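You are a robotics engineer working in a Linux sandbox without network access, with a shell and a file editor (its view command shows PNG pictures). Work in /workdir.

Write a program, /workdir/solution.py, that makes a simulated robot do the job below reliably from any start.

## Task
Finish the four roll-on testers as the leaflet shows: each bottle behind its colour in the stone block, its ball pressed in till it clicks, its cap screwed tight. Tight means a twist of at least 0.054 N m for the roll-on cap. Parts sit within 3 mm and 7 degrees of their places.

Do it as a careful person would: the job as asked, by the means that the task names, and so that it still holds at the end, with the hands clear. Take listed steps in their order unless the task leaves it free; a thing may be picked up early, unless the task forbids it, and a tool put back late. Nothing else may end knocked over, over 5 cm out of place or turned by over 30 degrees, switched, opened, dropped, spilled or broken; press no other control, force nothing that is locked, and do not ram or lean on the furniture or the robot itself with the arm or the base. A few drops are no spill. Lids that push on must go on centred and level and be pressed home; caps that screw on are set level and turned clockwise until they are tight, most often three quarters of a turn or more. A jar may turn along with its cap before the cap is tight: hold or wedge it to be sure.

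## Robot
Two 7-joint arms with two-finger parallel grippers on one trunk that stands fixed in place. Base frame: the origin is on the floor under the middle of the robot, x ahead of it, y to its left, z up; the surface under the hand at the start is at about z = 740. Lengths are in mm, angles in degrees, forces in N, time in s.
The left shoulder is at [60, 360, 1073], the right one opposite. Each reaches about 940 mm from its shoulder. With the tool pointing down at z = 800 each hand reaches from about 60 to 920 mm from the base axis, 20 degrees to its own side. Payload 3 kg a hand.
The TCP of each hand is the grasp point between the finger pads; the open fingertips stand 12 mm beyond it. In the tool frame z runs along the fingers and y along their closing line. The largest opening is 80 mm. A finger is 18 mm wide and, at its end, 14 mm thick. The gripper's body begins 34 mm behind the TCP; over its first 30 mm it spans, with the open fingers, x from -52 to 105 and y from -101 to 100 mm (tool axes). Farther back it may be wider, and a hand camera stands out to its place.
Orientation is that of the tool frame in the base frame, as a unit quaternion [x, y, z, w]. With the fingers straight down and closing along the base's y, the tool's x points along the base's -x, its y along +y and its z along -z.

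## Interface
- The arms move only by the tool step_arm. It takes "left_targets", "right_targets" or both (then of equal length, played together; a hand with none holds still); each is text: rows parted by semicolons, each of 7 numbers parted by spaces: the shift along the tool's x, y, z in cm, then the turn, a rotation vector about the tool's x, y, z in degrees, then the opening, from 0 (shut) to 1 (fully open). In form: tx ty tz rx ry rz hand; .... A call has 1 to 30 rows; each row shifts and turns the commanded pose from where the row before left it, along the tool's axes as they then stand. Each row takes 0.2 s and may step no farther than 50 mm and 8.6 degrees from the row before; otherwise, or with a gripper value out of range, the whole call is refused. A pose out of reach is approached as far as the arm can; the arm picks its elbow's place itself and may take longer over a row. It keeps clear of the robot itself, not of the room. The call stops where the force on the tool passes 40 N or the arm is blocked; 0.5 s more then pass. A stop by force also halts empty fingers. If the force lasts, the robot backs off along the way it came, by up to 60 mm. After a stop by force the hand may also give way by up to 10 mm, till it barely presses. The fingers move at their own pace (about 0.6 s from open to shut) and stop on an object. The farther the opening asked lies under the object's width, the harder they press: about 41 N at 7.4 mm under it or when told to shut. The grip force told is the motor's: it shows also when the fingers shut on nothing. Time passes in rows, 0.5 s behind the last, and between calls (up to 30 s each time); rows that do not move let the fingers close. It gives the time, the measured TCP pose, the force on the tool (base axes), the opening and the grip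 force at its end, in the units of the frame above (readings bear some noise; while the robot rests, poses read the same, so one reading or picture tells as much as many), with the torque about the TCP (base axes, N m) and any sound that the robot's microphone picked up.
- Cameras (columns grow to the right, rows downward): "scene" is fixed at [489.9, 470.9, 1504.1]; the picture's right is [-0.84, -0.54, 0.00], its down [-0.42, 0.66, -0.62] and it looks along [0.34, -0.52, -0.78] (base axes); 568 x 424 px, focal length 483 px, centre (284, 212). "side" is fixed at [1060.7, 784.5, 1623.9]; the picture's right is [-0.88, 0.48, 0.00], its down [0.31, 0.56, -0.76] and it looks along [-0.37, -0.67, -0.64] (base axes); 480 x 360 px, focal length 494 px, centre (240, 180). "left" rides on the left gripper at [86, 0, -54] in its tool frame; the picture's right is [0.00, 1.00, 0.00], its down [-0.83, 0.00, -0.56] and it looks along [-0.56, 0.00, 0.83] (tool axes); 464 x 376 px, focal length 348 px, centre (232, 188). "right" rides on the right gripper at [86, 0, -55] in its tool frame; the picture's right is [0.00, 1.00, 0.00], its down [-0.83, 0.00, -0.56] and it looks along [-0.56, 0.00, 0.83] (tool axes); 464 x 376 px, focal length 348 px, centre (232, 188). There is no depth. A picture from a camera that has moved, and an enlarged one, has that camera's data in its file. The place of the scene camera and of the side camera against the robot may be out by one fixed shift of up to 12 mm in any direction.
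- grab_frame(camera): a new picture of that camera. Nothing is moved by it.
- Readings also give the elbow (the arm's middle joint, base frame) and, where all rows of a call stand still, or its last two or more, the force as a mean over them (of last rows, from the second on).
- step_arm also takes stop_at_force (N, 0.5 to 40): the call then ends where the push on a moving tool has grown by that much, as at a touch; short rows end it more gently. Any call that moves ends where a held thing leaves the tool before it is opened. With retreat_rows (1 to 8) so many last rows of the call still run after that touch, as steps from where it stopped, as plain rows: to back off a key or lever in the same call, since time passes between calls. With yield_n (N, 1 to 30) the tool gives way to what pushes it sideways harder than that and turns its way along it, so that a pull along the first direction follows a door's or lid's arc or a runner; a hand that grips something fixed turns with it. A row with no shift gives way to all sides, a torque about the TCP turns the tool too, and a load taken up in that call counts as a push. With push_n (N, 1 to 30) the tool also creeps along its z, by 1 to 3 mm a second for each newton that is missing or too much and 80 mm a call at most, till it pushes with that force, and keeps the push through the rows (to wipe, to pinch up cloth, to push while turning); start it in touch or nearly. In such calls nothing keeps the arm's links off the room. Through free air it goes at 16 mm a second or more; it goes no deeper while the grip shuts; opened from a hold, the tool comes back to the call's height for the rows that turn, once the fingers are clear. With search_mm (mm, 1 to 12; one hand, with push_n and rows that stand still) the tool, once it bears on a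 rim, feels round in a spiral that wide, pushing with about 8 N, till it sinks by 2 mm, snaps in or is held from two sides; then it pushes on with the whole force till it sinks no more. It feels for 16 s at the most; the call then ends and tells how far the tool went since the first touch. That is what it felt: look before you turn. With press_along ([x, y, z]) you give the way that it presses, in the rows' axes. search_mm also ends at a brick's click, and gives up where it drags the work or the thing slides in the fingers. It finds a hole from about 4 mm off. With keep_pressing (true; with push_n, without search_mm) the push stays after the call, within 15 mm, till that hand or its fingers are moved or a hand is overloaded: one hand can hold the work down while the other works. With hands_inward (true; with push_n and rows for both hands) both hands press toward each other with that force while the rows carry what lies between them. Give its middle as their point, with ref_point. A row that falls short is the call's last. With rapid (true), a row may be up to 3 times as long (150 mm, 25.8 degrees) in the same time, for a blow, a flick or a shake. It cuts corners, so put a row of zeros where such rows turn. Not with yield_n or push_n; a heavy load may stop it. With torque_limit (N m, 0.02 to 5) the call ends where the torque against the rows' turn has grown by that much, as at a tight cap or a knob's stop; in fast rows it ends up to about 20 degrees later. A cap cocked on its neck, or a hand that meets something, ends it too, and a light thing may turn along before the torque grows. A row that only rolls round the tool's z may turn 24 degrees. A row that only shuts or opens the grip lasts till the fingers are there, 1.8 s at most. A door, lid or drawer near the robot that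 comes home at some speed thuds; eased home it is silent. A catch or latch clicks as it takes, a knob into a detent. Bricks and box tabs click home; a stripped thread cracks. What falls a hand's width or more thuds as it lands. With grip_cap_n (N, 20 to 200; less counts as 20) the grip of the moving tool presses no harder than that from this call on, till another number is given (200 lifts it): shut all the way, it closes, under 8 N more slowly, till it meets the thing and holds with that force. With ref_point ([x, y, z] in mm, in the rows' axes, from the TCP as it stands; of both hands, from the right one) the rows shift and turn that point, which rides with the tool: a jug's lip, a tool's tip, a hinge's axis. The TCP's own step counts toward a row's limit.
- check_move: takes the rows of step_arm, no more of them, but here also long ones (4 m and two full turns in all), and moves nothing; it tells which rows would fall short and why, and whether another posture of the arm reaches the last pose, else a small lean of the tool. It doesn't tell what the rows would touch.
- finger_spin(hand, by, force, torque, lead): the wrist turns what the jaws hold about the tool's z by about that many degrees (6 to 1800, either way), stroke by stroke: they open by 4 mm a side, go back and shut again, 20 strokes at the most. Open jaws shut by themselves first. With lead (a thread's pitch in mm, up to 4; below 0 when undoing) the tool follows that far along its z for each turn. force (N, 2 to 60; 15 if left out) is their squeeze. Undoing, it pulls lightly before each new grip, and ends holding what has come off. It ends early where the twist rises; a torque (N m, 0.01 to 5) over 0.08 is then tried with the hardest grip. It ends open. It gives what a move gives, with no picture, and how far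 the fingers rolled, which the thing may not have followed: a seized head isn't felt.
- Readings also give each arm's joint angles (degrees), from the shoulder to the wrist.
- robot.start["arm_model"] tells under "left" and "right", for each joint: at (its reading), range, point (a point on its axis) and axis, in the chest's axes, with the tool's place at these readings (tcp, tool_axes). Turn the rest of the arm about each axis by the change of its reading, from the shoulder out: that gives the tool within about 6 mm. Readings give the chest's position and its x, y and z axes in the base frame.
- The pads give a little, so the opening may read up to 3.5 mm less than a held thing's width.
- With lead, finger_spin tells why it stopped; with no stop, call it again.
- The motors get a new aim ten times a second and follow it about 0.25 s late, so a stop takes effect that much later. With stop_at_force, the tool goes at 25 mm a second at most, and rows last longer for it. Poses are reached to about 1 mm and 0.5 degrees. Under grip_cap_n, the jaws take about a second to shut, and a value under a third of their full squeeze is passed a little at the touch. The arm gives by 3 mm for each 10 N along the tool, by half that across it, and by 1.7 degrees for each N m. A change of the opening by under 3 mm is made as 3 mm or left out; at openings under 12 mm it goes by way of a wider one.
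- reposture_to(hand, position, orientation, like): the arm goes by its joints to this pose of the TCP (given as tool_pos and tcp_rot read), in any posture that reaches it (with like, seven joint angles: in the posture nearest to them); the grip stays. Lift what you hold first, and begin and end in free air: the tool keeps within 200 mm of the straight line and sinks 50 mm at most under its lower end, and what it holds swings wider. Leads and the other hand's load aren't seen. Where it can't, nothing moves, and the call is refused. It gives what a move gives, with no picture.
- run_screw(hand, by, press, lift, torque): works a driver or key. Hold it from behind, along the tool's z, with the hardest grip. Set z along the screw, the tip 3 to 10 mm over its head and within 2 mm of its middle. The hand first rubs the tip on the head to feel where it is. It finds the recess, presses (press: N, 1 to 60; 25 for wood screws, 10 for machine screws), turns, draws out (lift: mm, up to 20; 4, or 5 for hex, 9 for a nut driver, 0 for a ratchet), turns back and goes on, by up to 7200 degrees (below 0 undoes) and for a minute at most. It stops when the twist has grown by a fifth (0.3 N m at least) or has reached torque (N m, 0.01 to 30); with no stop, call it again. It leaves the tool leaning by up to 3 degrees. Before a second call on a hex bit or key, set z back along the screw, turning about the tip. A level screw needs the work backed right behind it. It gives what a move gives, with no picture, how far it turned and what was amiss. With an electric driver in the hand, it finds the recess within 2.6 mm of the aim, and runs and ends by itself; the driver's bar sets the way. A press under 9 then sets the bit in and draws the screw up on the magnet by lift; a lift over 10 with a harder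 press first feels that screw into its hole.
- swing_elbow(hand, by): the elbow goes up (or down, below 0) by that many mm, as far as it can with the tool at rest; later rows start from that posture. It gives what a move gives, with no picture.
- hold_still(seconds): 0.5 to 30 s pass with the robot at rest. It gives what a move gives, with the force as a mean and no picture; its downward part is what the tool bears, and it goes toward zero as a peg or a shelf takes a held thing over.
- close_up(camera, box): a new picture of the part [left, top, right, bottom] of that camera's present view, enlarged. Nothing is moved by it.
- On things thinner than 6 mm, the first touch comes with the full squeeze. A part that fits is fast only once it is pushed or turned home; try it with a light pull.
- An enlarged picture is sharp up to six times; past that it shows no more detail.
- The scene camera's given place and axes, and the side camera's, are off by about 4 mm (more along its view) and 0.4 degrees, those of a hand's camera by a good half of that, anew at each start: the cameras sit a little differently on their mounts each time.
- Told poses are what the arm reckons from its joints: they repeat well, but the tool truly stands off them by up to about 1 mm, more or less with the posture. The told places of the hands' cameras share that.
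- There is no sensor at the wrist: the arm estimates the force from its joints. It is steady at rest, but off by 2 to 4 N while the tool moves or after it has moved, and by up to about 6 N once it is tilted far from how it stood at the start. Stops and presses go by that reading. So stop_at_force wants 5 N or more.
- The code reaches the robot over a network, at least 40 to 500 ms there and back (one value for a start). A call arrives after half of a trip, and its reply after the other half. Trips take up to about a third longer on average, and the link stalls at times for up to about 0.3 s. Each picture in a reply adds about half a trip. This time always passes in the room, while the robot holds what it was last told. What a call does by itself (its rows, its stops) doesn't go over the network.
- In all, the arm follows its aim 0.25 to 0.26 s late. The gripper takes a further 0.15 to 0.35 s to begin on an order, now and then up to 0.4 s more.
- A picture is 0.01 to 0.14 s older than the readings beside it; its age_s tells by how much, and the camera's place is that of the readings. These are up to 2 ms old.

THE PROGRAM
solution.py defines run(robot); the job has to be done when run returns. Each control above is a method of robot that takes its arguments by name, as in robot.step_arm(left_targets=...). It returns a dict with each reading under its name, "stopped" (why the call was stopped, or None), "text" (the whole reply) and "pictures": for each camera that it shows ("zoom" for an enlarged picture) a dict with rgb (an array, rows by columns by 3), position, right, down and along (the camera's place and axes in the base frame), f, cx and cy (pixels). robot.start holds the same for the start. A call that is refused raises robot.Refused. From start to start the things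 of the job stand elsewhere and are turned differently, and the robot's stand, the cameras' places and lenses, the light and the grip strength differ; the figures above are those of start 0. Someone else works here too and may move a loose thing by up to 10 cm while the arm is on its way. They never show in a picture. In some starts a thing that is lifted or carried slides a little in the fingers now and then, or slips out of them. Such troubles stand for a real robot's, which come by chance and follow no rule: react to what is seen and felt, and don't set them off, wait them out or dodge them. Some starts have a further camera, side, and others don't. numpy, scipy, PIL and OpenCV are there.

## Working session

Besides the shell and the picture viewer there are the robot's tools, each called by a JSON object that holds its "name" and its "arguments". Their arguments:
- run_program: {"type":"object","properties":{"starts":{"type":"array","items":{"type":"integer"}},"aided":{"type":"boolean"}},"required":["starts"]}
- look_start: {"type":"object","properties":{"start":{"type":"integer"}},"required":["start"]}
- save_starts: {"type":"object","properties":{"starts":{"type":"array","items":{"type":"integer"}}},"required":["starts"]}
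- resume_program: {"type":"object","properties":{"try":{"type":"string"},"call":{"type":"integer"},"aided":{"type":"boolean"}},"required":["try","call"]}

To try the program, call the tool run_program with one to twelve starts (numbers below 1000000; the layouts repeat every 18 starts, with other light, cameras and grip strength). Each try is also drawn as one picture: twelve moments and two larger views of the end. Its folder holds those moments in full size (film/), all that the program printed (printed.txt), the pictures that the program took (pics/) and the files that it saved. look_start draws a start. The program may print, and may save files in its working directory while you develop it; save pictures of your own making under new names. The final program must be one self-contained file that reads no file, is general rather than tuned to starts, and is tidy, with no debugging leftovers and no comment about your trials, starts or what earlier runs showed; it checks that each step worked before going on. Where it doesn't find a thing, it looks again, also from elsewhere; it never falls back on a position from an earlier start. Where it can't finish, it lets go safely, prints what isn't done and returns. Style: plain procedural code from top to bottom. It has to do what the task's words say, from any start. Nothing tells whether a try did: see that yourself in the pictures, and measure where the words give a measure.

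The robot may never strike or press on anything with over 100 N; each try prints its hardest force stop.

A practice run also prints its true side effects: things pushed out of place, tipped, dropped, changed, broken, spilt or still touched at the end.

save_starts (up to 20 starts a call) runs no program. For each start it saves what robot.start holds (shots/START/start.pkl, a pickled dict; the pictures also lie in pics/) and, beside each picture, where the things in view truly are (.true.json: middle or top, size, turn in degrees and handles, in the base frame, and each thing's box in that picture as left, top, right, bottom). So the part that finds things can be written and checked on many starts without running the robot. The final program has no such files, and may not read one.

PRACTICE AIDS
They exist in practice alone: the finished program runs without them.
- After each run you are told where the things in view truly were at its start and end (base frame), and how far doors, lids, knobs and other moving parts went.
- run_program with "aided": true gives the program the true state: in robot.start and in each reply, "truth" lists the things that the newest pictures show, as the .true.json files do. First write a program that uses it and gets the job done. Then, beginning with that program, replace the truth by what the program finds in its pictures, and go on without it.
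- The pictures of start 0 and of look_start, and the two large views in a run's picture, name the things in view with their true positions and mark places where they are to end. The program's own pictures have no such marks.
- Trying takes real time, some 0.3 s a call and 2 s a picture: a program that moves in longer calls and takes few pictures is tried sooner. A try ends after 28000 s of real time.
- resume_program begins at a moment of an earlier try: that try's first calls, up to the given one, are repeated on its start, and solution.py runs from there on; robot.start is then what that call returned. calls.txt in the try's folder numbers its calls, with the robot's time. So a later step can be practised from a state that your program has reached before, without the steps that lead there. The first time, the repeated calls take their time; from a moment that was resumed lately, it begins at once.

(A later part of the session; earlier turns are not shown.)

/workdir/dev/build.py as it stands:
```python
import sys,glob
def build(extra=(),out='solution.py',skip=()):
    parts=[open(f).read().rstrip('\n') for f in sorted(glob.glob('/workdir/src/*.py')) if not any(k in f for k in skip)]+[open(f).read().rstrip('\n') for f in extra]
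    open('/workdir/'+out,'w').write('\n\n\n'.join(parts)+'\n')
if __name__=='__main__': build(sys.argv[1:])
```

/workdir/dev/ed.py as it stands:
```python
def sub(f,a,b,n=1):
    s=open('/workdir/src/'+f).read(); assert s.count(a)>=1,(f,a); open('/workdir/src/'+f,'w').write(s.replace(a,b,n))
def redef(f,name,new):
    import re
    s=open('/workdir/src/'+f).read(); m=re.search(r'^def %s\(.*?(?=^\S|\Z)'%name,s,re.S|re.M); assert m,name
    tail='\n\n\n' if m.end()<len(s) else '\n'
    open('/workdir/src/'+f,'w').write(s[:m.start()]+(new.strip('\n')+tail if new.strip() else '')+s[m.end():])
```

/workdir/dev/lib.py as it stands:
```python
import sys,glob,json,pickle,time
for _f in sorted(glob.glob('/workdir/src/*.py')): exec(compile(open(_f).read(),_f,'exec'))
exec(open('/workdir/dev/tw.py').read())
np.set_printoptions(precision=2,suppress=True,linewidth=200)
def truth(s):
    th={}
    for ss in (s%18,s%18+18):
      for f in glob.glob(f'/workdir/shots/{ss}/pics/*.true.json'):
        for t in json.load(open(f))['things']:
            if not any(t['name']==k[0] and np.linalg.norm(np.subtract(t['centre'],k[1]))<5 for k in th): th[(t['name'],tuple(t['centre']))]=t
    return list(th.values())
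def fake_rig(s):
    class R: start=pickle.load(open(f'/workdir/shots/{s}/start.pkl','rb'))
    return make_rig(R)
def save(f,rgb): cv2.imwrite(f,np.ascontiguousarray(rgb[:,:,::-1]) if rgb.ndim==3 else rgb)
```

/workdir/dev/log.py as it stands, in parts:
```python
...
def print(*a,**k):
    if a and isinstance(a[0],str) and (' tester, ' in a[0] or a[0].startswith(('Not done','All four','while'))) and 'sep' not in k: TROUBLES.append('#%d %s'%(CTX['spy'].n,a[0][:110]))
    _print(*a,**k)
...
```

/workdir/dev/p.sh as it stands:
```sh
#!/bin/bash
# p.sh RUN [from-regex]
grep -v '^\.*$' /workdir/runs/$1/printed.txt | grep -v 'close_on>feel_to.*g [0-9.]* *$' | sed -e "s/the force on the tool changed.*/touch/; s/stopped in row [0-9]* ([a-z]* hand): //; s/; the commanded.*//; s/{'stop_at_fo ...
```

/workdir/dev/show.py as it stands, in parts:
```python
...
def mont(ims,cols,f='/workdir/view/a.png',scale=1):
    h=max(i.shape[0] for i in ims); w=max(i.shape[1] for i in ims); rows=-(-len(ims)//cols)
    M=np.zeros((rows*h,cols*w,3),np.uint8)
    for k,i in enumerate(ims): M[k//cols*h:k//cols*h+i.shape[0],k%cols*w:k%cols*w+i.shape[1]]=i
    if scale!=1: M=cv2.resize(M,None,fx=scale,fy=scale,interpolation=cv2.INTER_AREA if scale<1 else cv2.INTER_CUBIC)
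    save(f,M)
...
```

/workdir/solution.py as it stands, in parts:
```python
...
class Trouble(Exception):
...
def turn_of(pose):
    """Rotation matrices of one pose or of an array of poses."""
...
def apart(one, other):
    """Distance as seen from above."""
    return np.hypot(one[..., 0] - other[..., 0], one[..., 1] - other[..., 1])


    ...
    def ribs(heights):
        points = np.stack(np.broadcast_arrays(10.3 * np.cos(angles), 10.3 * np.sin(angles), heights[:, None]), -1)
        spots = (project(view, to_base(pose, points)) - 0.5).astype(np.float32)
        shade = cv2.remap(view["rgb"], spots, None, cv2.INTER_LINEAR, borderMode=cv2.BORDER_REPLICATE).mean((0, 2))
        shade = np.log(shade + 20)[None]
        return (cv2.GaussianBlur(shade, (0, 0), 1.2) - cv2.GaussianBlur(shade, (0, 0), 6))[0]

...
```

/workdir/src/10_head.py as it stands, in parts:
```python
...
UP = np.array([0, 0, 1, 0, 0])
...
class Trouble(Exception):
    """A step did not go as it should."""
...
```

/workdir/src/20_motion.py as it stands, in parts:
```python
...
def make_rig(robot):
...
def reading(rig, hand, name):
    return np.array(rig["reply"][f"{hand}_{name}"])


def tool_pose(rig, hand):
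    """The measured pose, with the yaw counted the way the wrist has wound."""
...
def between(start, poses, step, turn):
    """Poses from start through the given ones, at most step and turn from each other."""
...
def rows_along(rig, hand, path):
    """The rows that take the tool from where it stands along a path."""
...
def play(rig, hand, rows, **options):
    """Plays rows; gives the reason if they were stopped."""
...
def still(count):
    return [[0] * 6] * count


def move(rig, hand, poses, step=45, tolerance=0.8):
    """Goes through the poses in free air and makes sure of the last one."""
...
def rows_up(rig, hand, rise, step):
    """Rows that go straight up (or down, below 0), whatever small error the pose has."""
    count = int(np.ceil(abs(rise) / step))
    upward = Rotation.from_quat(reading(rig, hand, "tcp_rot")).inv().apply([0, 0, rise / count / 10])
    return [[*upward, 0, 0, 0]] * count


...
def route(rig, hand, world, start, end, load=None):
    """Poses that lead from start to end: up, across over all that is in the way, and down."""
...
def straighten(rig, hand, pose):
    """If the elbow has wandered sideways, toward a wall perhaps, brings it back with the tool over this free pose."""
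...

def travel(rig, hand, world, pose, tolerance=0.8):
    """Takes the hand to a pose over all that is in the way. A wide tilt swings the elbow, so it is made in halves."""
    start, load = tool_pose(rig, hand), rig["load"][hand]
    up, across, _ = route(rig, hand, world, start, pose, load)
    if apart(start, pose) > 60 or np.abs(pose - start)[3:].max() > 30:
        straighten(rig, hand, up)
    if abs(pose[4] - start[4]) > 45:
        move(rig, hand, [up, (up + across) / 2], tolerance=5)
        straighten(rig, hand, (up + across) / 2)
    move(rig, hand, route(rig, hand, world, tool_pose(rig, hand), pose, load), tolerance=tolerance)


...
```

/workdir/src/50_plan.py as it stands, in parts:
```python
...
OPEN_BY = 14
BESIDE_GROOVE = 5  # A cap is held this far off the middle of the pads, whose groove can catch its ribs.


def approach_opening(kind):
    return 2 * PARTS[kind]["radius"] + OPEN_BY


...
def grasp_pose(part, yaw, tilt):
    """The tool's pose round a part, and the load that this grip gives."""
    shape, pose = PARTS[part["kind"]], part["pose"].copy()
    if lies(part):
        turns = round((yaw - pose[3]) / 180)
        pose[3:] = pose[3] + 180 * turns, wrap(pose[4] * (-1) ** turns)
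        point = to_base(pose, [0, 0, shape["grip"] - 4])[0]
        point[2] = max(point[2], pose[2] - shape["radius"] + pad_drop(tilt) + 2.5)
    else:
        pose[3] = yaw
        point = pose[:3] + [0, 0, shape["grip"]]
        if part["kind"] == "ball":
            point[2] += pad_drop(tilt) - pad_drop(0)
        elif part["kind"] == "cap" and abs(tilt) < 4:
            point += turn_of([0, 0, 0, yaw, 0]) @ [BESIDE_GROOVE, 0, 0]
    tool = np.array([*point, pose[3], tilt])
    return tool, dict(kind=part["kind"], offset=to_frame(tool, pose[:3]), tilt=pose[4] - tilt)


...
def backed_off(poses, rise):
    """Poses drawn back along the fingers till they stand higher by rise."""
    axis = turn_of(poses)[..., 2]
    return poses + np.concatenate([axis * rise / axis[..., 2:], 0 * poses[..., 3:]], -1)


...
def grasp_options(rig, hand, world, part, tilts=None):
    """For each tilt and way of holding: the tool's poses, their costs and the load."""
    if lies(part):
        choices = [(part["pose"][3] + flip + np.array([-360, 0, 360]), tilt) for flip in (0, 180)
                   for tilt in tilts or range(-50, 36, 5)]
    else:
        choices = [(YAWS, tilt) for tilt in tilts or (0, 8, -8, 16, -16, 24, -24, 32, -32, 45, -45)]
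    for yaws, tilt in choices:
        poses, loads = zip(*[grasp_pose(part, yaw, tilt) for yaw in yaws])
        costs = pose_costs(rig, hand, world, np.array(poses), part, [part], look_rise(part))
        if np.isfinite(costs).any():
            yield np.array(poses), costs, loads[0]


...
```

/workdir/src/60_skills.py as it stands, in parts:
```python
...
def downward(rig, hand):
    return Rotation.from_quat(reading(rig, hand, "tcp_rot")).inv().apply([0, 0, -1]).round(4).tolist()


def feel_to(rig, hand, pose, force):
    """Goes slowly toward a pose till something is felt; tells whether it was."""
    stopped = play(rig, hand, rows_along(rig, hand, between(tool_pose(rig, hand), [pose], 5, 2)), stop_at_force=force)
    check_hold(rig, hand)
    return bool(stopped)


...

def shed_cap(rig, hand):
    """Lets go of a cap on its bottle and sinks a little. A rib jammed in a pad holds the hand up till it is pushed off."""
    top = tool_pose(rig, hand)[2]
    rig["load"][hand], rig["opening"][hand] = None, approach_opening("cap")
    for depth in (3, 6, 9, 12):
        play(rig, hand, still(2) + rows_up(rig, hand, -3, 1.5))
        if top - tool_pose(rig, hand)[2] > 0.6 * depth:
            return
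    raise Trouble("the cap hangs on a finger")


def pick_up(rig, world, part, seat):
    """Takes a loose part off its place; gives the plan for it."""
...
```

```bash
cd /workdir/dev && python3 - <<'E'
from show import *
from PIL import Image
ims=[np.array(Image.open(f'/workdir/runs/032_start3/pad{k}.png').convert('RGB')) for k in range(3)]
print([i.shape for i in ims])
mont(ims,3)
E
grep -c . ../runs/028_start3/printed.txt; grep -E 'STUCK|strokes' ../runs/028_start3/printed.txt | cut -c1-200; sed -n '60,64p;110,114p' ../runs/028_start3/printed.txt | cut -c1-150
```

```text
[(376, 464, 3), (376, 464, 3), (376, 464, 3)]
163
strokes 160 stuck {}
59 20 5.5 0 g 19.7 40 [-0.9 -0.6 19.8] dz -0.2 cap -71 bottle -72 rel -719 at [548.0, 14.0, 824.0] tilt 0
60 20 5.5 0 g 19.7 40 [-2.2 -1.7 20. ] dz -0.4 cap -72 bottle -71 rel -720 at [548.0, 14.0, 824.0] tilt 0
61 20 0 12 g 19.7 39 [-3.3 -4.4 19.7] dz -0.1 cap -74 bottle -74 rel -720 at [549.0, 15.0, 824.0] tilt 0
62 20 0 12 g 19.7 40 [-1.8 -2.2 21.4] dz -0.4 cap -71 bottle -72 rel -719 at [548.0, 14.0, 824.0] tilt 0
63 20 0 12 g 19.7 40 [-1.9 -4.  22.3] dz -0.6 cap -72 bottle -71 rel -720 at [548.0, 15.0, 824.0] tilt 0
109 20 0 12 g 19.7 40 [-2.7 -4.6 20.8] dz -0.4 cap -73 bottle -72 rel -720 at [548.0, 15.0, 824.0] tilt 0
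110 20 0 12 g 19.7 40 [-2.7 -2.3 20.1] dz -0.6 cap -72 bottle -72 rel -720 at [548.0, 15.0, 824.0] tilt 0
111 20 0 0 g 19.7 40 [-0.9 -2.2 18.3] dz -0.4 cap -71 bottle -72 rel -719 at [549.0, 15.0, 824.0] tilt 0
112 20 0 0 g 19.7 41 [-0.4 -2.9 17.8] dz -0.4 cap -74 bottle -73 rel -720 at [548.0, 15.0, 824.0] tilt 0
113 20 0 0 g 19.7 40 [-1.4 -1.6 20.2] dz -0.6 cap -73 bottle -73 rel -720 at [548.0, 15.0, 824.0] tilt 0
```

View /workdir/view/a.png

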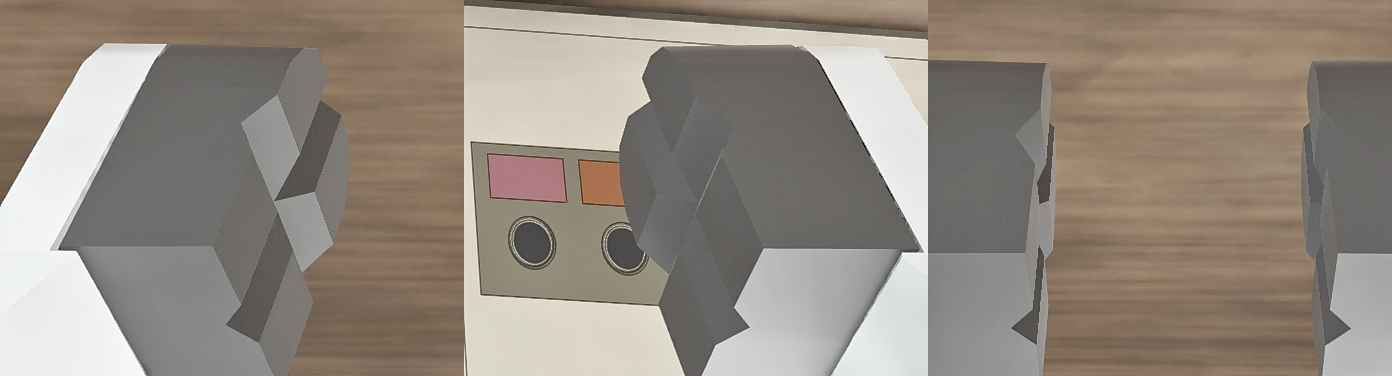

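```bash
cd /workdir && cat > dev/x6.py <<'E'
np.set_printoptions(precision=1,suppress=True,linewidth=200)
def run(robot):
    rig=make_rig(robot); h='right'; rig['opening'][h]=35.
    axis=np.array([501,10.2,836.5])
    def at(yaw,dx,tilt):
        return np.array([*(axis+dx*np.array([np.cos(np.radians(yaw)),np.sin(np.radians(yaw)),0])),yaw,tilt])
    def dip():
        top=tool_pose(rig,h)[2]; rig['opening'][h]=35.
        play(rig,h,still(2)+rows_up(rig,h,-3,1.5)); return top-tool_pose(rig,h)[2]>1.8
    def tr():
        r=robot.grab_frame(camera=h); c=[t for t in r['truth'] if 'cap' in t['name'] and np.hypot(t['centre'][0]-501,t['centre'][1]-10)<30]
        return c and (c[0]['centre'],c[0]['yaw'],c[0]['tilt'])
    move(rig,h,[backed_off(at(200,0,0),30)]); count={}
    try:
      for cfg in [(0,8,200),(5,0,20),(5,0,200),(0,0,200),(0,0,20),(5,8,200)]:
        dx,tilt,cap=cfg; count[cfg]=[]
        print(cfg,tr())
        for k in range(40):
            grasp=at(200-0.8*k,dx,tilt)
            play(rig,h,rows_along(rig,h,between(tool_pose(rig,h),[grasp],5,5))+still(1),grip_cap_n=cap)
            rig['opening'][h]=0; play(rig,h,still(3)); g=reading(rig,h,'opening'),reading(rig,h,'grasp_force')
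            play(rig,h,rows_along(rig,h,[tool_pose(rig,h)-[0,0,0,1.5,0]])+still(1),push_n=7,press_along=downward(rig,h))
            ok=dip()
            if k<2: print(g)
            if not ok:
                count[cfg].append(k); print('STUCK',cfg,k,g,reading(rig,h,'ft_force'),tr())
                for t in (10,-10,20,-20):
                    p=tool_pose(rig,h); p[4]=t; p[2]=axis[2]
                    play(rig,h,rows_along(rig,h,between(tool_pose(rig,h),[p],5,5))); F=reading(rig,h,'ft_force')
                    ok=dip(); print('   tilt',t,F,ok,tr())
                    if ok: break
                else: raise Trouble('still stuck')
    except Trouble as t: print(t)
    print('-'*2400); print(count)
E
python3 dev/build.py dev/x6.py
```

```text
(no output)
```

{"name": "resume_program", "arguments": {"try": "031_start3", "call": 254, "aided": true}}

```text
start 3: the program ran to its end; ended at 1963 s after 967 calls; force stops 0; side effects: none; picture: runs/033_start3/film.png
truly, at the start (base frame, mm): stone tester block middle [572.0, 5.0, 754.0], turned 4.0 degrees; lavender roll-on bottle middle [638.0, 323.0, 775.0], turned -96.0 degrees; mint roll-on bottle middle [650.0, 110.0, 775.0], turned -90.0 degrees; calendula roll-on bottle middle [520.0, 137.0, 775.0], turned -43.0 degrees; rose roll-on bottle middle [658.0, 240.0, 775.0], turned 67.0 degrees; roller ball middle [683.0, -74.0, 765.0], turned -92.0 degrees; roll-on cap middle [619.0, -103.0, 754.0], turned -68.0 degrees; roller ball middle [682.0, -119.0, 765.0], turned -92.0 degrees; roll-on cap middle [577.0, -96.0, 754.0], turned -96.0 degrees; roller ball middle [681.0, -164.0, 765.0], turned -92.0 degrees; roll-on cap middle [495.0, -130.0, 754.0], turned -100.0 degrees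; roller ball middle [679.0, -209.0, 765.0], turned -92.0 degrees; roll-on cap middle [540.0, -208.0, 750.0], turned -110.0 degrees; roller ball holder middle [681.0, -141.0, 751.0], turned -92.0 degrees; roll-on tester leaflet middle [853.0, 77.0, 873.0], turned -96.0 degrees
truly, at the end (base frame, mm): stone tester block middle [570.0, 5.0, 754.0], turned 4.0 degrees; lavender roll-on bottle middle [501.0, 11.0, 785.0], turned -177.0 degrees; mint roll-on bottle middle [546.0, 13.0, 785.0], turned -87.0 degrees; calendula roll-on bottle middle [592.0, 16.0, 785.0], turned -28.0 degrees; rose roll-on bottle middle [638.0, 19.0, 785.0], turned 68.0 degrees; roller ball middle [501.0, 11.0, 823.0], turned -159.0 degrees; roll-on cap middle [619.0, -103.0, 754.0], turned -68.0 degrees; roller ball middle [546.0, 13.0, 823.0], turned -108.0 degrees; roll-on cap middle [501.0, 11.0, 827.0], turned 94.0 degrees; roll-on cap middle [495.0, -130.0, 754.0], turned -100.0 degrees; roller ball middle [638.0, 19.0, 823.0], turned -76.0 degrees; roll-on cap middle [540.0, -208.0, 750.0], turned -110.0 degrees; roller ball holder middle [682.0, -141.0, 751.0], turned -92.0 degrees; roll-on tester leaflet middle [853.0, 77.0, 873.0], turned -96.0 degrees; sage spray bottle middle [530.0, 561.0, 786.0], turned -90.0 degrees; nettle dropper bottle middle [596.0, 561.0, 791.0], turned -112.0 degrees
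----------------------------------------------------------------------------------------------------------------------------------------------------------------------------------------------------------------------------------------------------------------------------------------------------------------------------------------------------------------------------------------------------------------------------------------------------------------------------------------------------------------------------------------------------------------------------------------------------------------------------------------------------------------------------------------------------------------------------------------------------------------------------------------------------------------------------------------------------------------------------------------------------------------------------------------------------------------------------------------------------------------------------------------------------------------------------------------------------------------------------------------------------------------------------------------------------------------------------------------------------------------------------------------------------------------------------------------------------------------------------------------------------------------------------------------------------------------------------------------------------------------------------------------------------------------------------------------------------------------------------------------------------------------------------------------------------------------------------------------------------------------------------------------------------------------------------------------------------------------------------------------------------------------------------------------------------------------------------------------------------------------------------------------------------------------------------------------------------------------------------------------------------------------------------------------------------------------------------------------------------------------------------------------------------------------------------------------------------------------------------------------------------------------------------------------------------------------------------------------------
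{(0, 8, 200): [], (5, 0, 20): [], (5, 0, 200): [], (0, 0, 200): [], (0, 0, 20): [], (5, 8, 200): []}
```

```bash
cd /workdir && cat > dev/x7.py <<'E'
np.set_printoptions(precision=1,suppress=True,linewidth=200)
def run(robot):
    rig=make_rig(robot); h='right'; rig['opening'][h]=35.
    axis=np.array([500.9,9.6,835.4])
    def at(yaw,dx,tilt,off):
        return np.array([*(axis+off+dx*np.array([np.cos(np.radians(yaw)),np.sin(np.radians(yaw)),0])),yaw,tilt])
    def dip():
        top=tool_pose(rig,h)[2]; rig['opening'][h]=35.
        play(rig,h,still(2)+rows_up(rig,h,-3,1.5)); return top-tool_pose(rig,h)[2]>1.8
    def tr():
        r=robot.grab_frame(camera=h); c=[t for t in r['truth'] if 'cap' in t['name'] and np.hypot(t['centre'][0]-501,t['centre'][1]-10)<30]
        return c and (c[0]['centre'],c[0]['yaw'],c[0]['tilt'])
    count={}; rng=np.random.default_rng(1); wound=90; way=1
    try:
      for cfg,N in [((5,0,200),50),((0,8,200),70),((0,0,20),70),((0,0,200),40)]:
        dx,tilt,cap=cfg; count[cfg]=[]
        print(cfg,tr())
        for k in range(N):
            first=cfg==(5,0,200) and k<4
            ang=90 if first else rng.uniform(70,100); off=np.zeros(3) if first else np.array([*rng.uniform(-0.8,0.8,2),0])
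            if wound>480: way=-1
            if wound<170: way=1
            wound+=way*ang
            yaws=(225-np.linspace(0,ang,int(ang/8)+2))[::way]
            poses=np.array([at(y,dx,tilt,off) for y in yaws])
            play(rig,h,rows_along(rig,h,between(tool_pose(rig,h),[tool_pose(rig,h)+UP*5,poses[0]+UP*3],45,8))+still(1),grip_cap_n=cap)
            feel_to(rig,h,poses[0],8)
            rig['opening'][h]=0; play(rig,h,still(3)); g=reading(rig,h,'opening'),reading(rig,h,'grasp_force')
            play(rig,h,rows_along(rig,h,poses[1:]+tool_pose(rig,h)-poses[0]),push_n=7,press_along=downward(rig,h)); g2=reading(rig,h,'opening'),reading(rig,h,'ft_force')
            ok=dip()
            if k<2: print(g,g2)
            if not ok:
                count[cfg].append((k,way)); print('STUCK',cfg,k,way,g,g2,reading(rig,h,'ft_force'),tr())
                for t in (10,-10,20,-20):
                    p=tool_pose(rig,h); p[4]=t; p[2]=axis[2]
                    play(rig,h,rows_along(rig,h,between(tool_pose(rig,h),[p],5,5))); F=reading(rig,h,'ft_force')
                    ok=dip(); print('   tilt',t,F,ok,tr())
                    if ok: break
                else: raise Trouble('still stuck')
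    except Trouble as t: print(t)
    print('-'*2400); print(count)
E
python3 dev/build.py dev/x7.py
```

```text
(no output)
```

{"name": "resume_program", "arguments": {"try": "031_start3", "call": 254, "aided": true}}

```text
start 3: the program ran to its end; ended at 2883 s after 1162 calls; force stops 0; side effects: none; picture: runs/034_start3/film.png
truly, at the start (base frame, mm): stone tester block middle [572.0, 5.0, 754.0], turned 4.0 degrees; lavender roll-on bottle middle [638.0, 323.0, 775.0], turned -96.0 degrees; mint roll-on bottle middle [650.0, 110.0, 775.0], turned -90.0 degrees; calendula roll-on bottle middle [520.0, 137.0, 775.0], turned -43.0 degrees; rose roll-on bottle middle [658.0, 240.0, 775.0], turned 67.0 degrees; roller ball middle [683.0, -74.0, 765.0], turned -92.0 degrees; roll-on cap middle [619.0, -103.0, 754.0], turned -68.0 degrees; roller ball middle [682.0, -119.0, 765.0], turned -92.0 degrees; roll-on cap middle [577.0, -96.0, 754.0], turned -96.0 degrees; roller ball middle [681.0, -164.0, 765.0], turned -92.0 degrees; roll-on cap middle [495.0, -130.0, 754.0], turned -100.0 degrees; roller ball middle [679.0, -209.0, 765.0], turned -92.0 degrees; roll-on cap middle [540.0, -208.0, 750.0], turned -110.0 degrees; roller ball holder middle [681.0, -141.0, 751.0], turned -92.0 degrees; roll-on tester leaflet middle [853.0, 77.0, 873.0], turned -96.0 degrees
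truly, at the end (base frame, mm): stone tester block middle [570.0, 5.0, 754.0], turned 4.0 degrees; lavender roll-on bottle middle [501.0, 10.0, 785.0], turned 41.0 degrees; mint roll-on bottle middle [546.0, 13.0, 785.0], turned -87.0 degrees; calendula roll-on bottle middle [592.0, 16.0, 785.0], turned -28.0 degrees; rose roll-on bottle middle [638.0, 19.0, 785.0], turned 68.0 degrees; roll-on cap middle [619.0, -103.0, 754.0], turned -68.0 degrees; roller ball middle [546.0, 13.0, 823.0], turned -108.0 degrees; roll-on cap middle [501.0, 10.0, 824.0], turned -51.0 degrees; roll-on cap middle [495.0, -130.0, 754.0], turned -100.0 degrees; roller ball middle [638.0, 19.0, 823.0], turned -76.0 degrees; roller ball holder middle [682.0, -141.0, 751.0], turned -92.0 degrees; roll-on tester leaflet middle [853.0, 77.0, 873.0], turned -96.0 degrees; sage spray bottle middle [530.0, 561.0, 786.0], turned -90.0 degrees; nettle dropper bottle middle [596.0, 561.0, 791.0], turned -112.0 degrees; cayenne pill bottle middle [530.0, 627.0, 775.0], turned -101.0 degrees; ginger pill bottle middle [662.0, 561.0, 775.0], turned -79.0 degrees
  1.8,  5.8]))
------------------------------------------------------------------------------------------------------------------------------------------------------------------------------------------------------------------------------------------------------------------------------------------------------------------------------------------------------------------------------------------------------------------------------------------------------------------------------------------------------------------------------------------------------------------------------------------------------------------------------------------------------------------------------------------------------------------------------------------------------------------------------------------------------------------------------------------------------------------------------------------------------------------------------------------------------------------------------------------------------------------------------------------------------------------------------------------------------------------------------------------------------------------------------------------------------------------------------------------------------------------------------------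------------------------------------------------------------------------------------------------------------------------------------------------------------------------------------------------------------------------------------------------------------------------------------------------------------------------------------------------------------------------------------------------------------------------------------------------------------------------------------------------------------------------------------------------------------------------------------------------------------------------------------------------------------------------------------------------------------------------------------------------------------------------------------------------------------------------------------------------------------------------------------------------------------------------------------------------------------------------------------------------------------------------------------------------------------------------------------------------------------------------------------------------------------------------------------------------------------
{(5, 0, 200): [(10, 1), (20, 1)], (0, 8, 200): [], (0, 0, 20): [], (0, 0, 200): []}
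```

```bash
cd /workdir && grep -v '^-*$' runs/034_start3/printed.txt | cut -c1-220
```

```text
(5, 0, 200) ([501.0, 10.0, 829.0], 70.0, 0)
(array(20.3), array(40.2)) (array(20.3), array([-0.6, -2.1,  5. ]))
(array(20.), array(39.9)) (array(20.), array([-0.4,  1.2,  8.3]))
STUCK (5, 0, 200) 10 1 (array(20.), array(40.1)) (array(20.), array([-0.4, -0.2,  8.1])) [ 0.  -0.1 11.3] ([497.0, 5.0, 829.0], -23.0, 5)
   tilt 10 [-0.8 -0.2 10.4] True ([500.0, 10.0, 828.0], -23.0, 0)
STUCK (5, 0, 200) 20 1 (array(19.7), array(40.3)) (array(19.4), array([-0.5, -3. ,  5.6])) [-0.4 -1.1 12.7] ([497.0, 5.0, 828.0], -29.0, 5)
   tilt 10 [2.  0.6 0.4] True ([500.0, 10.0, 828.0], -30.0, 0)
(0, 8, 200) ([501.0, 10.0, 827.0], -174.0, 0)
(array(19.7), array(39.8)) (array(19.7), array([-1.4,  1.9,  6.9]))
(array(20.3), array(40.6)) (array(20.3), array([0.1, 2.8, 4.2]))
(0, 0, 20) ([501.0, 10.0, 827.0], -125.0, 0)
(array(20.6), array(19.4)) (array(20.6), array([-1.7,  1.1,  8.3]))
(array(20.3), array(17.8)) (array(20.3), array([0.2, 0.6, 8.4]))
(0, 0, 200) ([501.0, 10.0, 824.0], -178.0, 0)
(array(20.), array(39.8)) (array(20.), array([-0.3,  0.4,  7.9]))
(array(20.), array(39.9)) (array(20.), array([-0.8,  1.8,  5.8]))
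{(5, 0, 200): [(10, 1), (20, 1)], (0, 8, 200): [], (0, 0, 20): [], (0, 0, 200): []}
```

```bash
cd /workdir && sed -n 60,85p src/60_skills.py && dev/p.sh 031_start0 '^#4[0-3][0-9] plan' 200 | head -24; dev/p.sh 031_start6 '^#5[0-9][0-9] plan' 200 | head -24
```

```text
            sight = find_furniture(sum(views.values(), []), world)
        find_parts(sight, world)
        if missing_parts(world) <= 0 and world["leaflet"] is not None:
            return
    if world["block"] is None:
        raise Trouble("the block is nowhere to be seen")


def examine(rig, hand, world, part):
    """Takes a close look at a loose part and corrects its pose, a cap's ends included."""
    view = take_view(rig, hand)
    pose, quality = locate(view, part, part["colour"] or part["kind"], 9, ground(world, part["pose"][None, :3])[0] - 0.5)
    if quality < 0.4:
        world["doubted"].append(part["pose"])
        raise Trouble(f"the {part['kind']} is not where it was seen")
    if part["kind"] == "cap" and upturned(view, pose) > -0.4:
        view = take_view(rig, hand, (view, pose[:3]))
        pose = fit(view, dict(part, pose=pose), (1, 1, 0.3, 3 * lies(part), 0), (1, 0.6))[0]
        if upturned(view, pose) > (0 if lies(part) else 0.4):
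            pose[4] = wrap(pose[4] + 180)
    part["pose"] = pose


def is_flat(view, world, slot):
    """Whether a view meets a hole at too low an angle to tell its distance."""
    return elevation(view["position"] - to_base(world["block"], HOLES[slot])[0]) < 42
#423 plan cap right cost 46 [596.2 25.2 757.7 143.6 -50. ] [715.6 -22.7 830.8 15. 40. ] 
 #425 reposture right j3 -15 -> [23.3, 54.1, 5.6, 59.9, -14.2, 66.4, 92.3] 
 #428 reposture right j3 23 -> [30.0, 56.9, 4.2, 53.8, -6.2, 90.4, -7.6] 
 locate cap [601.5 21.2 751.1 145.8 -90. ] moved [ 0. -0.1 -0. 2.2] q 0.73 err [-0.5 0.2 1.1] tilt 90
 upturned 0.82
 upturned 1.00
#434 plan cap left cost 6 [607. 17.7 757.1 -34. 15. ] [510.6 76.8 757.1 -30. 15. ] RELAY
 locate cap [601.6 21.3 751.2 146. 90. ] moved [0. 0. 0. 0.] q 0.00 err [-16.4 -69.7 1.2] tilt 90
orange tester, cap: the cap is not where it was seen
 #449 reposture right j3 -13 -> [-5.2, -34.8, 6.3, 148.7, 3.8, 66.1, -46.7] 
 #454 reposture right j3 23 -> [19.1, 18.0, -0.6, 86.3, 7.6, 96.4, 18.0] 
#459 SURVEY table 740.6 block [746.6 -18.6 768.6 163. 0. ] holder [ 787. -195. 762.6 -95.3 0. ] leaflet [894.5 42.9 740.6 -92. 0. ] missing 0 [{'bottle': 0, 'ball': 0, 'cap': 0}, {'bottle': 0, 'ball':
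 cap[619 93 751 146 -90] cap[574 -85 751 65 -90]
#460 plan cap right cost 47 [613.1 96.6 757.7 145.7 -50. ] [715.3 -23.2 831.1 15. 40. ] 
 #462 reposture right j3 -16 -> [-5.1, -34.9, 6.0, 148.7, 3.8, 66.2, -46.7] 
 #465 reposture right j3 28 -> [36.4, 5.5, -0.2, 123.9, -22.9, 66.1, -46.9] 
 locate cap [618.9 93.1 751.1 145.4 -90. ] moved [ 0.4 0.1 -0. -0.3] q 0.70 err [-0.1 0.1 1.1] tilt 89
 upturned 0.87
 upturned 1.02
#471 plan cap left cost 0 [624.3 89.5 755.1 -34.5 0. ] [535.6 126.7 755.1 -30. -0. ] RELAY
 #473 reposture left j3 -15 -> [-5.6, -34.9, 6.3, 148.9, 4.1, 65.7, -47.0] 
 locate cap [619.3 92.3 751.1 146.1 90. ] moved [ 0.4 -0.9 -0. 0.6] q 0.74 err [ 0.3 -0.7 1.1] tilt 89
 upturned -0.74
 held: true-believed in tool frame [ 0.9 -0.1 -0.7] tilt 89 believed -90
#554 plan cap right cost 29 [ 517.5 -187.7 757.5 2.8 -35. ] [623.1 -41.2 830.6 75. 55. ] 
 #556 reposture right j3 -8 -> [-5.3, -34.9, 6.1, 149.0, 4.0, 65.8, -47.0] 
 locate cap [ 510.2 -187.9 750.5 3.5 -90. ] moved [-0.8 0.1 0. 0.7] q 0.70 err [-0.8 -0.9 0.5] tilt 90
 upturned -0.48
 #565 reposture right j3 28 -> [18.5, 11.8, 4.1, 135.6, 5.2, 23.2, -21.4] 
 held: true-believed in tool frame [-0.2 -0.2 0.8] tilt 1 believed 0
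 locate pink in block [622.9 -34.1 785.1 0. 0. ] moved [-2. 0.4 -0. 0. ] q 0.70 err [-0.1 -0.1 0.1] tilt 0
 release [621.1 -40.7 830.6 75. 55. ]
 #571 979s put_in>feel_to r sf6 [621.8, -39.9, 835.7] F [-0.8, -1.7, 1.5] g 19.7 touch
 #576 reposture right j3 68 -> [16.7, 19.6, 2.4, 124.2, 92.2, 42.2, -133.6] 
#579 arc left [629.7 -35.8 834.6 -15. 0. ] -120.0 look -120.0
 #581 reposture left j3 -7 -> [-4.9, -35.0, 5.9, 148.9, 3.8, 66.2, -46.5] 
 block True [589.9 25.9 768. -68. -0. ]
 locate pink in block [624.2 -34.8 785. 0. 0. ] moved [-0.8 -0.5 -0. 0. ] q 0.92 err [ 0.2 0.2 -0. ] tilt 0
 cap-bottle yaw -67 bottle yaw -38.0 cap z 830.0
 block True [589.6 25.5 768.1 -68. -0. ]
 locate pink in block [625.2 -34.9 785.1 0. -0. ] moved [ 0.4 -0.1 0. 0. ] q 0.91 err [ 0.2 -0.9 0.1] tilt 0
 cap-bottle yaw -33 bottle yaw -71.0 cap z 824.0
 label [0 0 0 0 0 0 0 0 0 0 0 0 0 0 0]
 block True [589.4 25.9 768. -67.9 -0. ]
 locate pink in block [624.7 -34. 785. -0. -0. ] moved [ 0.2 0.3 0. -0. ] q 0.84 err [-0.3 0. 0. ] tilt 0
 cap-bottle yaw -68 bottle yaw -156.0 cap z 824.0
 label [0 0 0 0 0 0 0 0 7 9 8 8 8 8 8]
 #639 1123s screw_tight>tap>feel_to l sf5 [625.1, -34.3, 850.7] F [2.0, 1.3, 0.6] g 0.0 touch
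```

```bash
cd /workdir/dev && cat ed.py && python3 - <<'E'
from ed import *
sub('50_plan.py','''BESIDE_GROOVE = 5  # A cap is held this far off the middle of the pads, whose groove can catch its ribs.
''','''CAP_SLANT = 8  # The fingers cross a cap at this angle at least: in line with the pads' grooves its ribs can jam.
''')
sub('50_plan.py','''        elif part["kind"] == "cap" and abs(tilt) < 4:
            point += turn_of([0, 0, 0, yaw, 0]) @ [BESIDE_GROOVE, 0, 0]
''','')
sub('50_plan.py','''    for yaws, tilt in choices:
        poses, loads''','''    for yaws, tilt in choices:
        if part["kind"] == "cap" and abs(tilt) < CAP_SLANT:
            continue
        poses, loads''')
redef('20_motion.py','travel','''def travel(rig, hand, world, pose, tolerance=0.8):
    """Takes the hand to a pose over all that is in the way. Tilting swings the elbow, so that is done bit by bit."""
    start, load = tool_pose(rig, hand), rig["load"][hand]
    up, across, _ = route(rig, hand, world, start, pose, load)
    if apart(start, pose) > 60 or np.abs(pose - start)[3:].max() > 30:
        straighten(rig, hand, up)
    for stop in np.linspace(up, across, int(abs(pose[4] - start[4]) / 28) + 2)[1:-1]:
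        move(rig, hand, route(rig, hand, world, tool_pose(rig, hand), stop, load), tolerance=5)
        straighten(rig, hand, stop)
    move(rig, hand, route(rig, hand, world, tool_pose(rig, hand), pose, load), tolerance=tolerance)
''')
redef('60_skills.py','shed_cap','''def shed_cap(rig, hand):
    """Lets go of a cap on its bottle and sinks a little. A cap jammed in a pad holds the hand up, and is rocked off."""
    top = tool_pose(rig, hand)[2]
    rig["load"][hand], rig["opening"][hand] = None, approach_opening("cap")
    rows = still(2)
    for rock in (5, 7, 9, 11):
        play(rig, hand, rows + rows_up(rig, hand, -3, 1.5))
        if top - tool_pose(rig, hand)[2] > 1.8:
            return
        rows = [[0, 0, 0, 0, way * rock / 2, 0] for way in (1, 1, -1, -1, -1, -1, 1, 1)]
    raise Trouble("the cap hangs on a finger")
''')
E
cd .. && python3 dev/build.py dev/tw.py dev/log.py && python3 -c "import ast;ast.parse(open('solution.py').read())" && grep -n "BESIDE\|CAP_SLANT" solution.py
```

```text
def sub(f,a,b,n=1):
    s=open('/workdir/src/'+f).read(); assert s.count(a)>=1,(f,a); open('/workdir/src/'+f,'w').write(s.replace(a,b,n))
def redef(f,name,new):
    import re
    s=open('/workdir/src/'+f).read(); m=re.search(r'^def %s\(.*?(?=^\S|\Z)'%name,s,re.S|re.M); assert m,name
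    tail='\n\n\n' if m.end()<len(s) else '\n'
    open('/workdir/src/'+f,'w').write(s[:m.start()]+(new.strip('\n')+tail if new.strip() else '')+s[m.end():])
905:CAP_SLANT = 8  # The fingers cross a cap at this angle at least: in line with the pads' grooves its ribs can jam.
995:        if part["kind"] == "cap" and abs(tilt) < CAP_SLANT:
```

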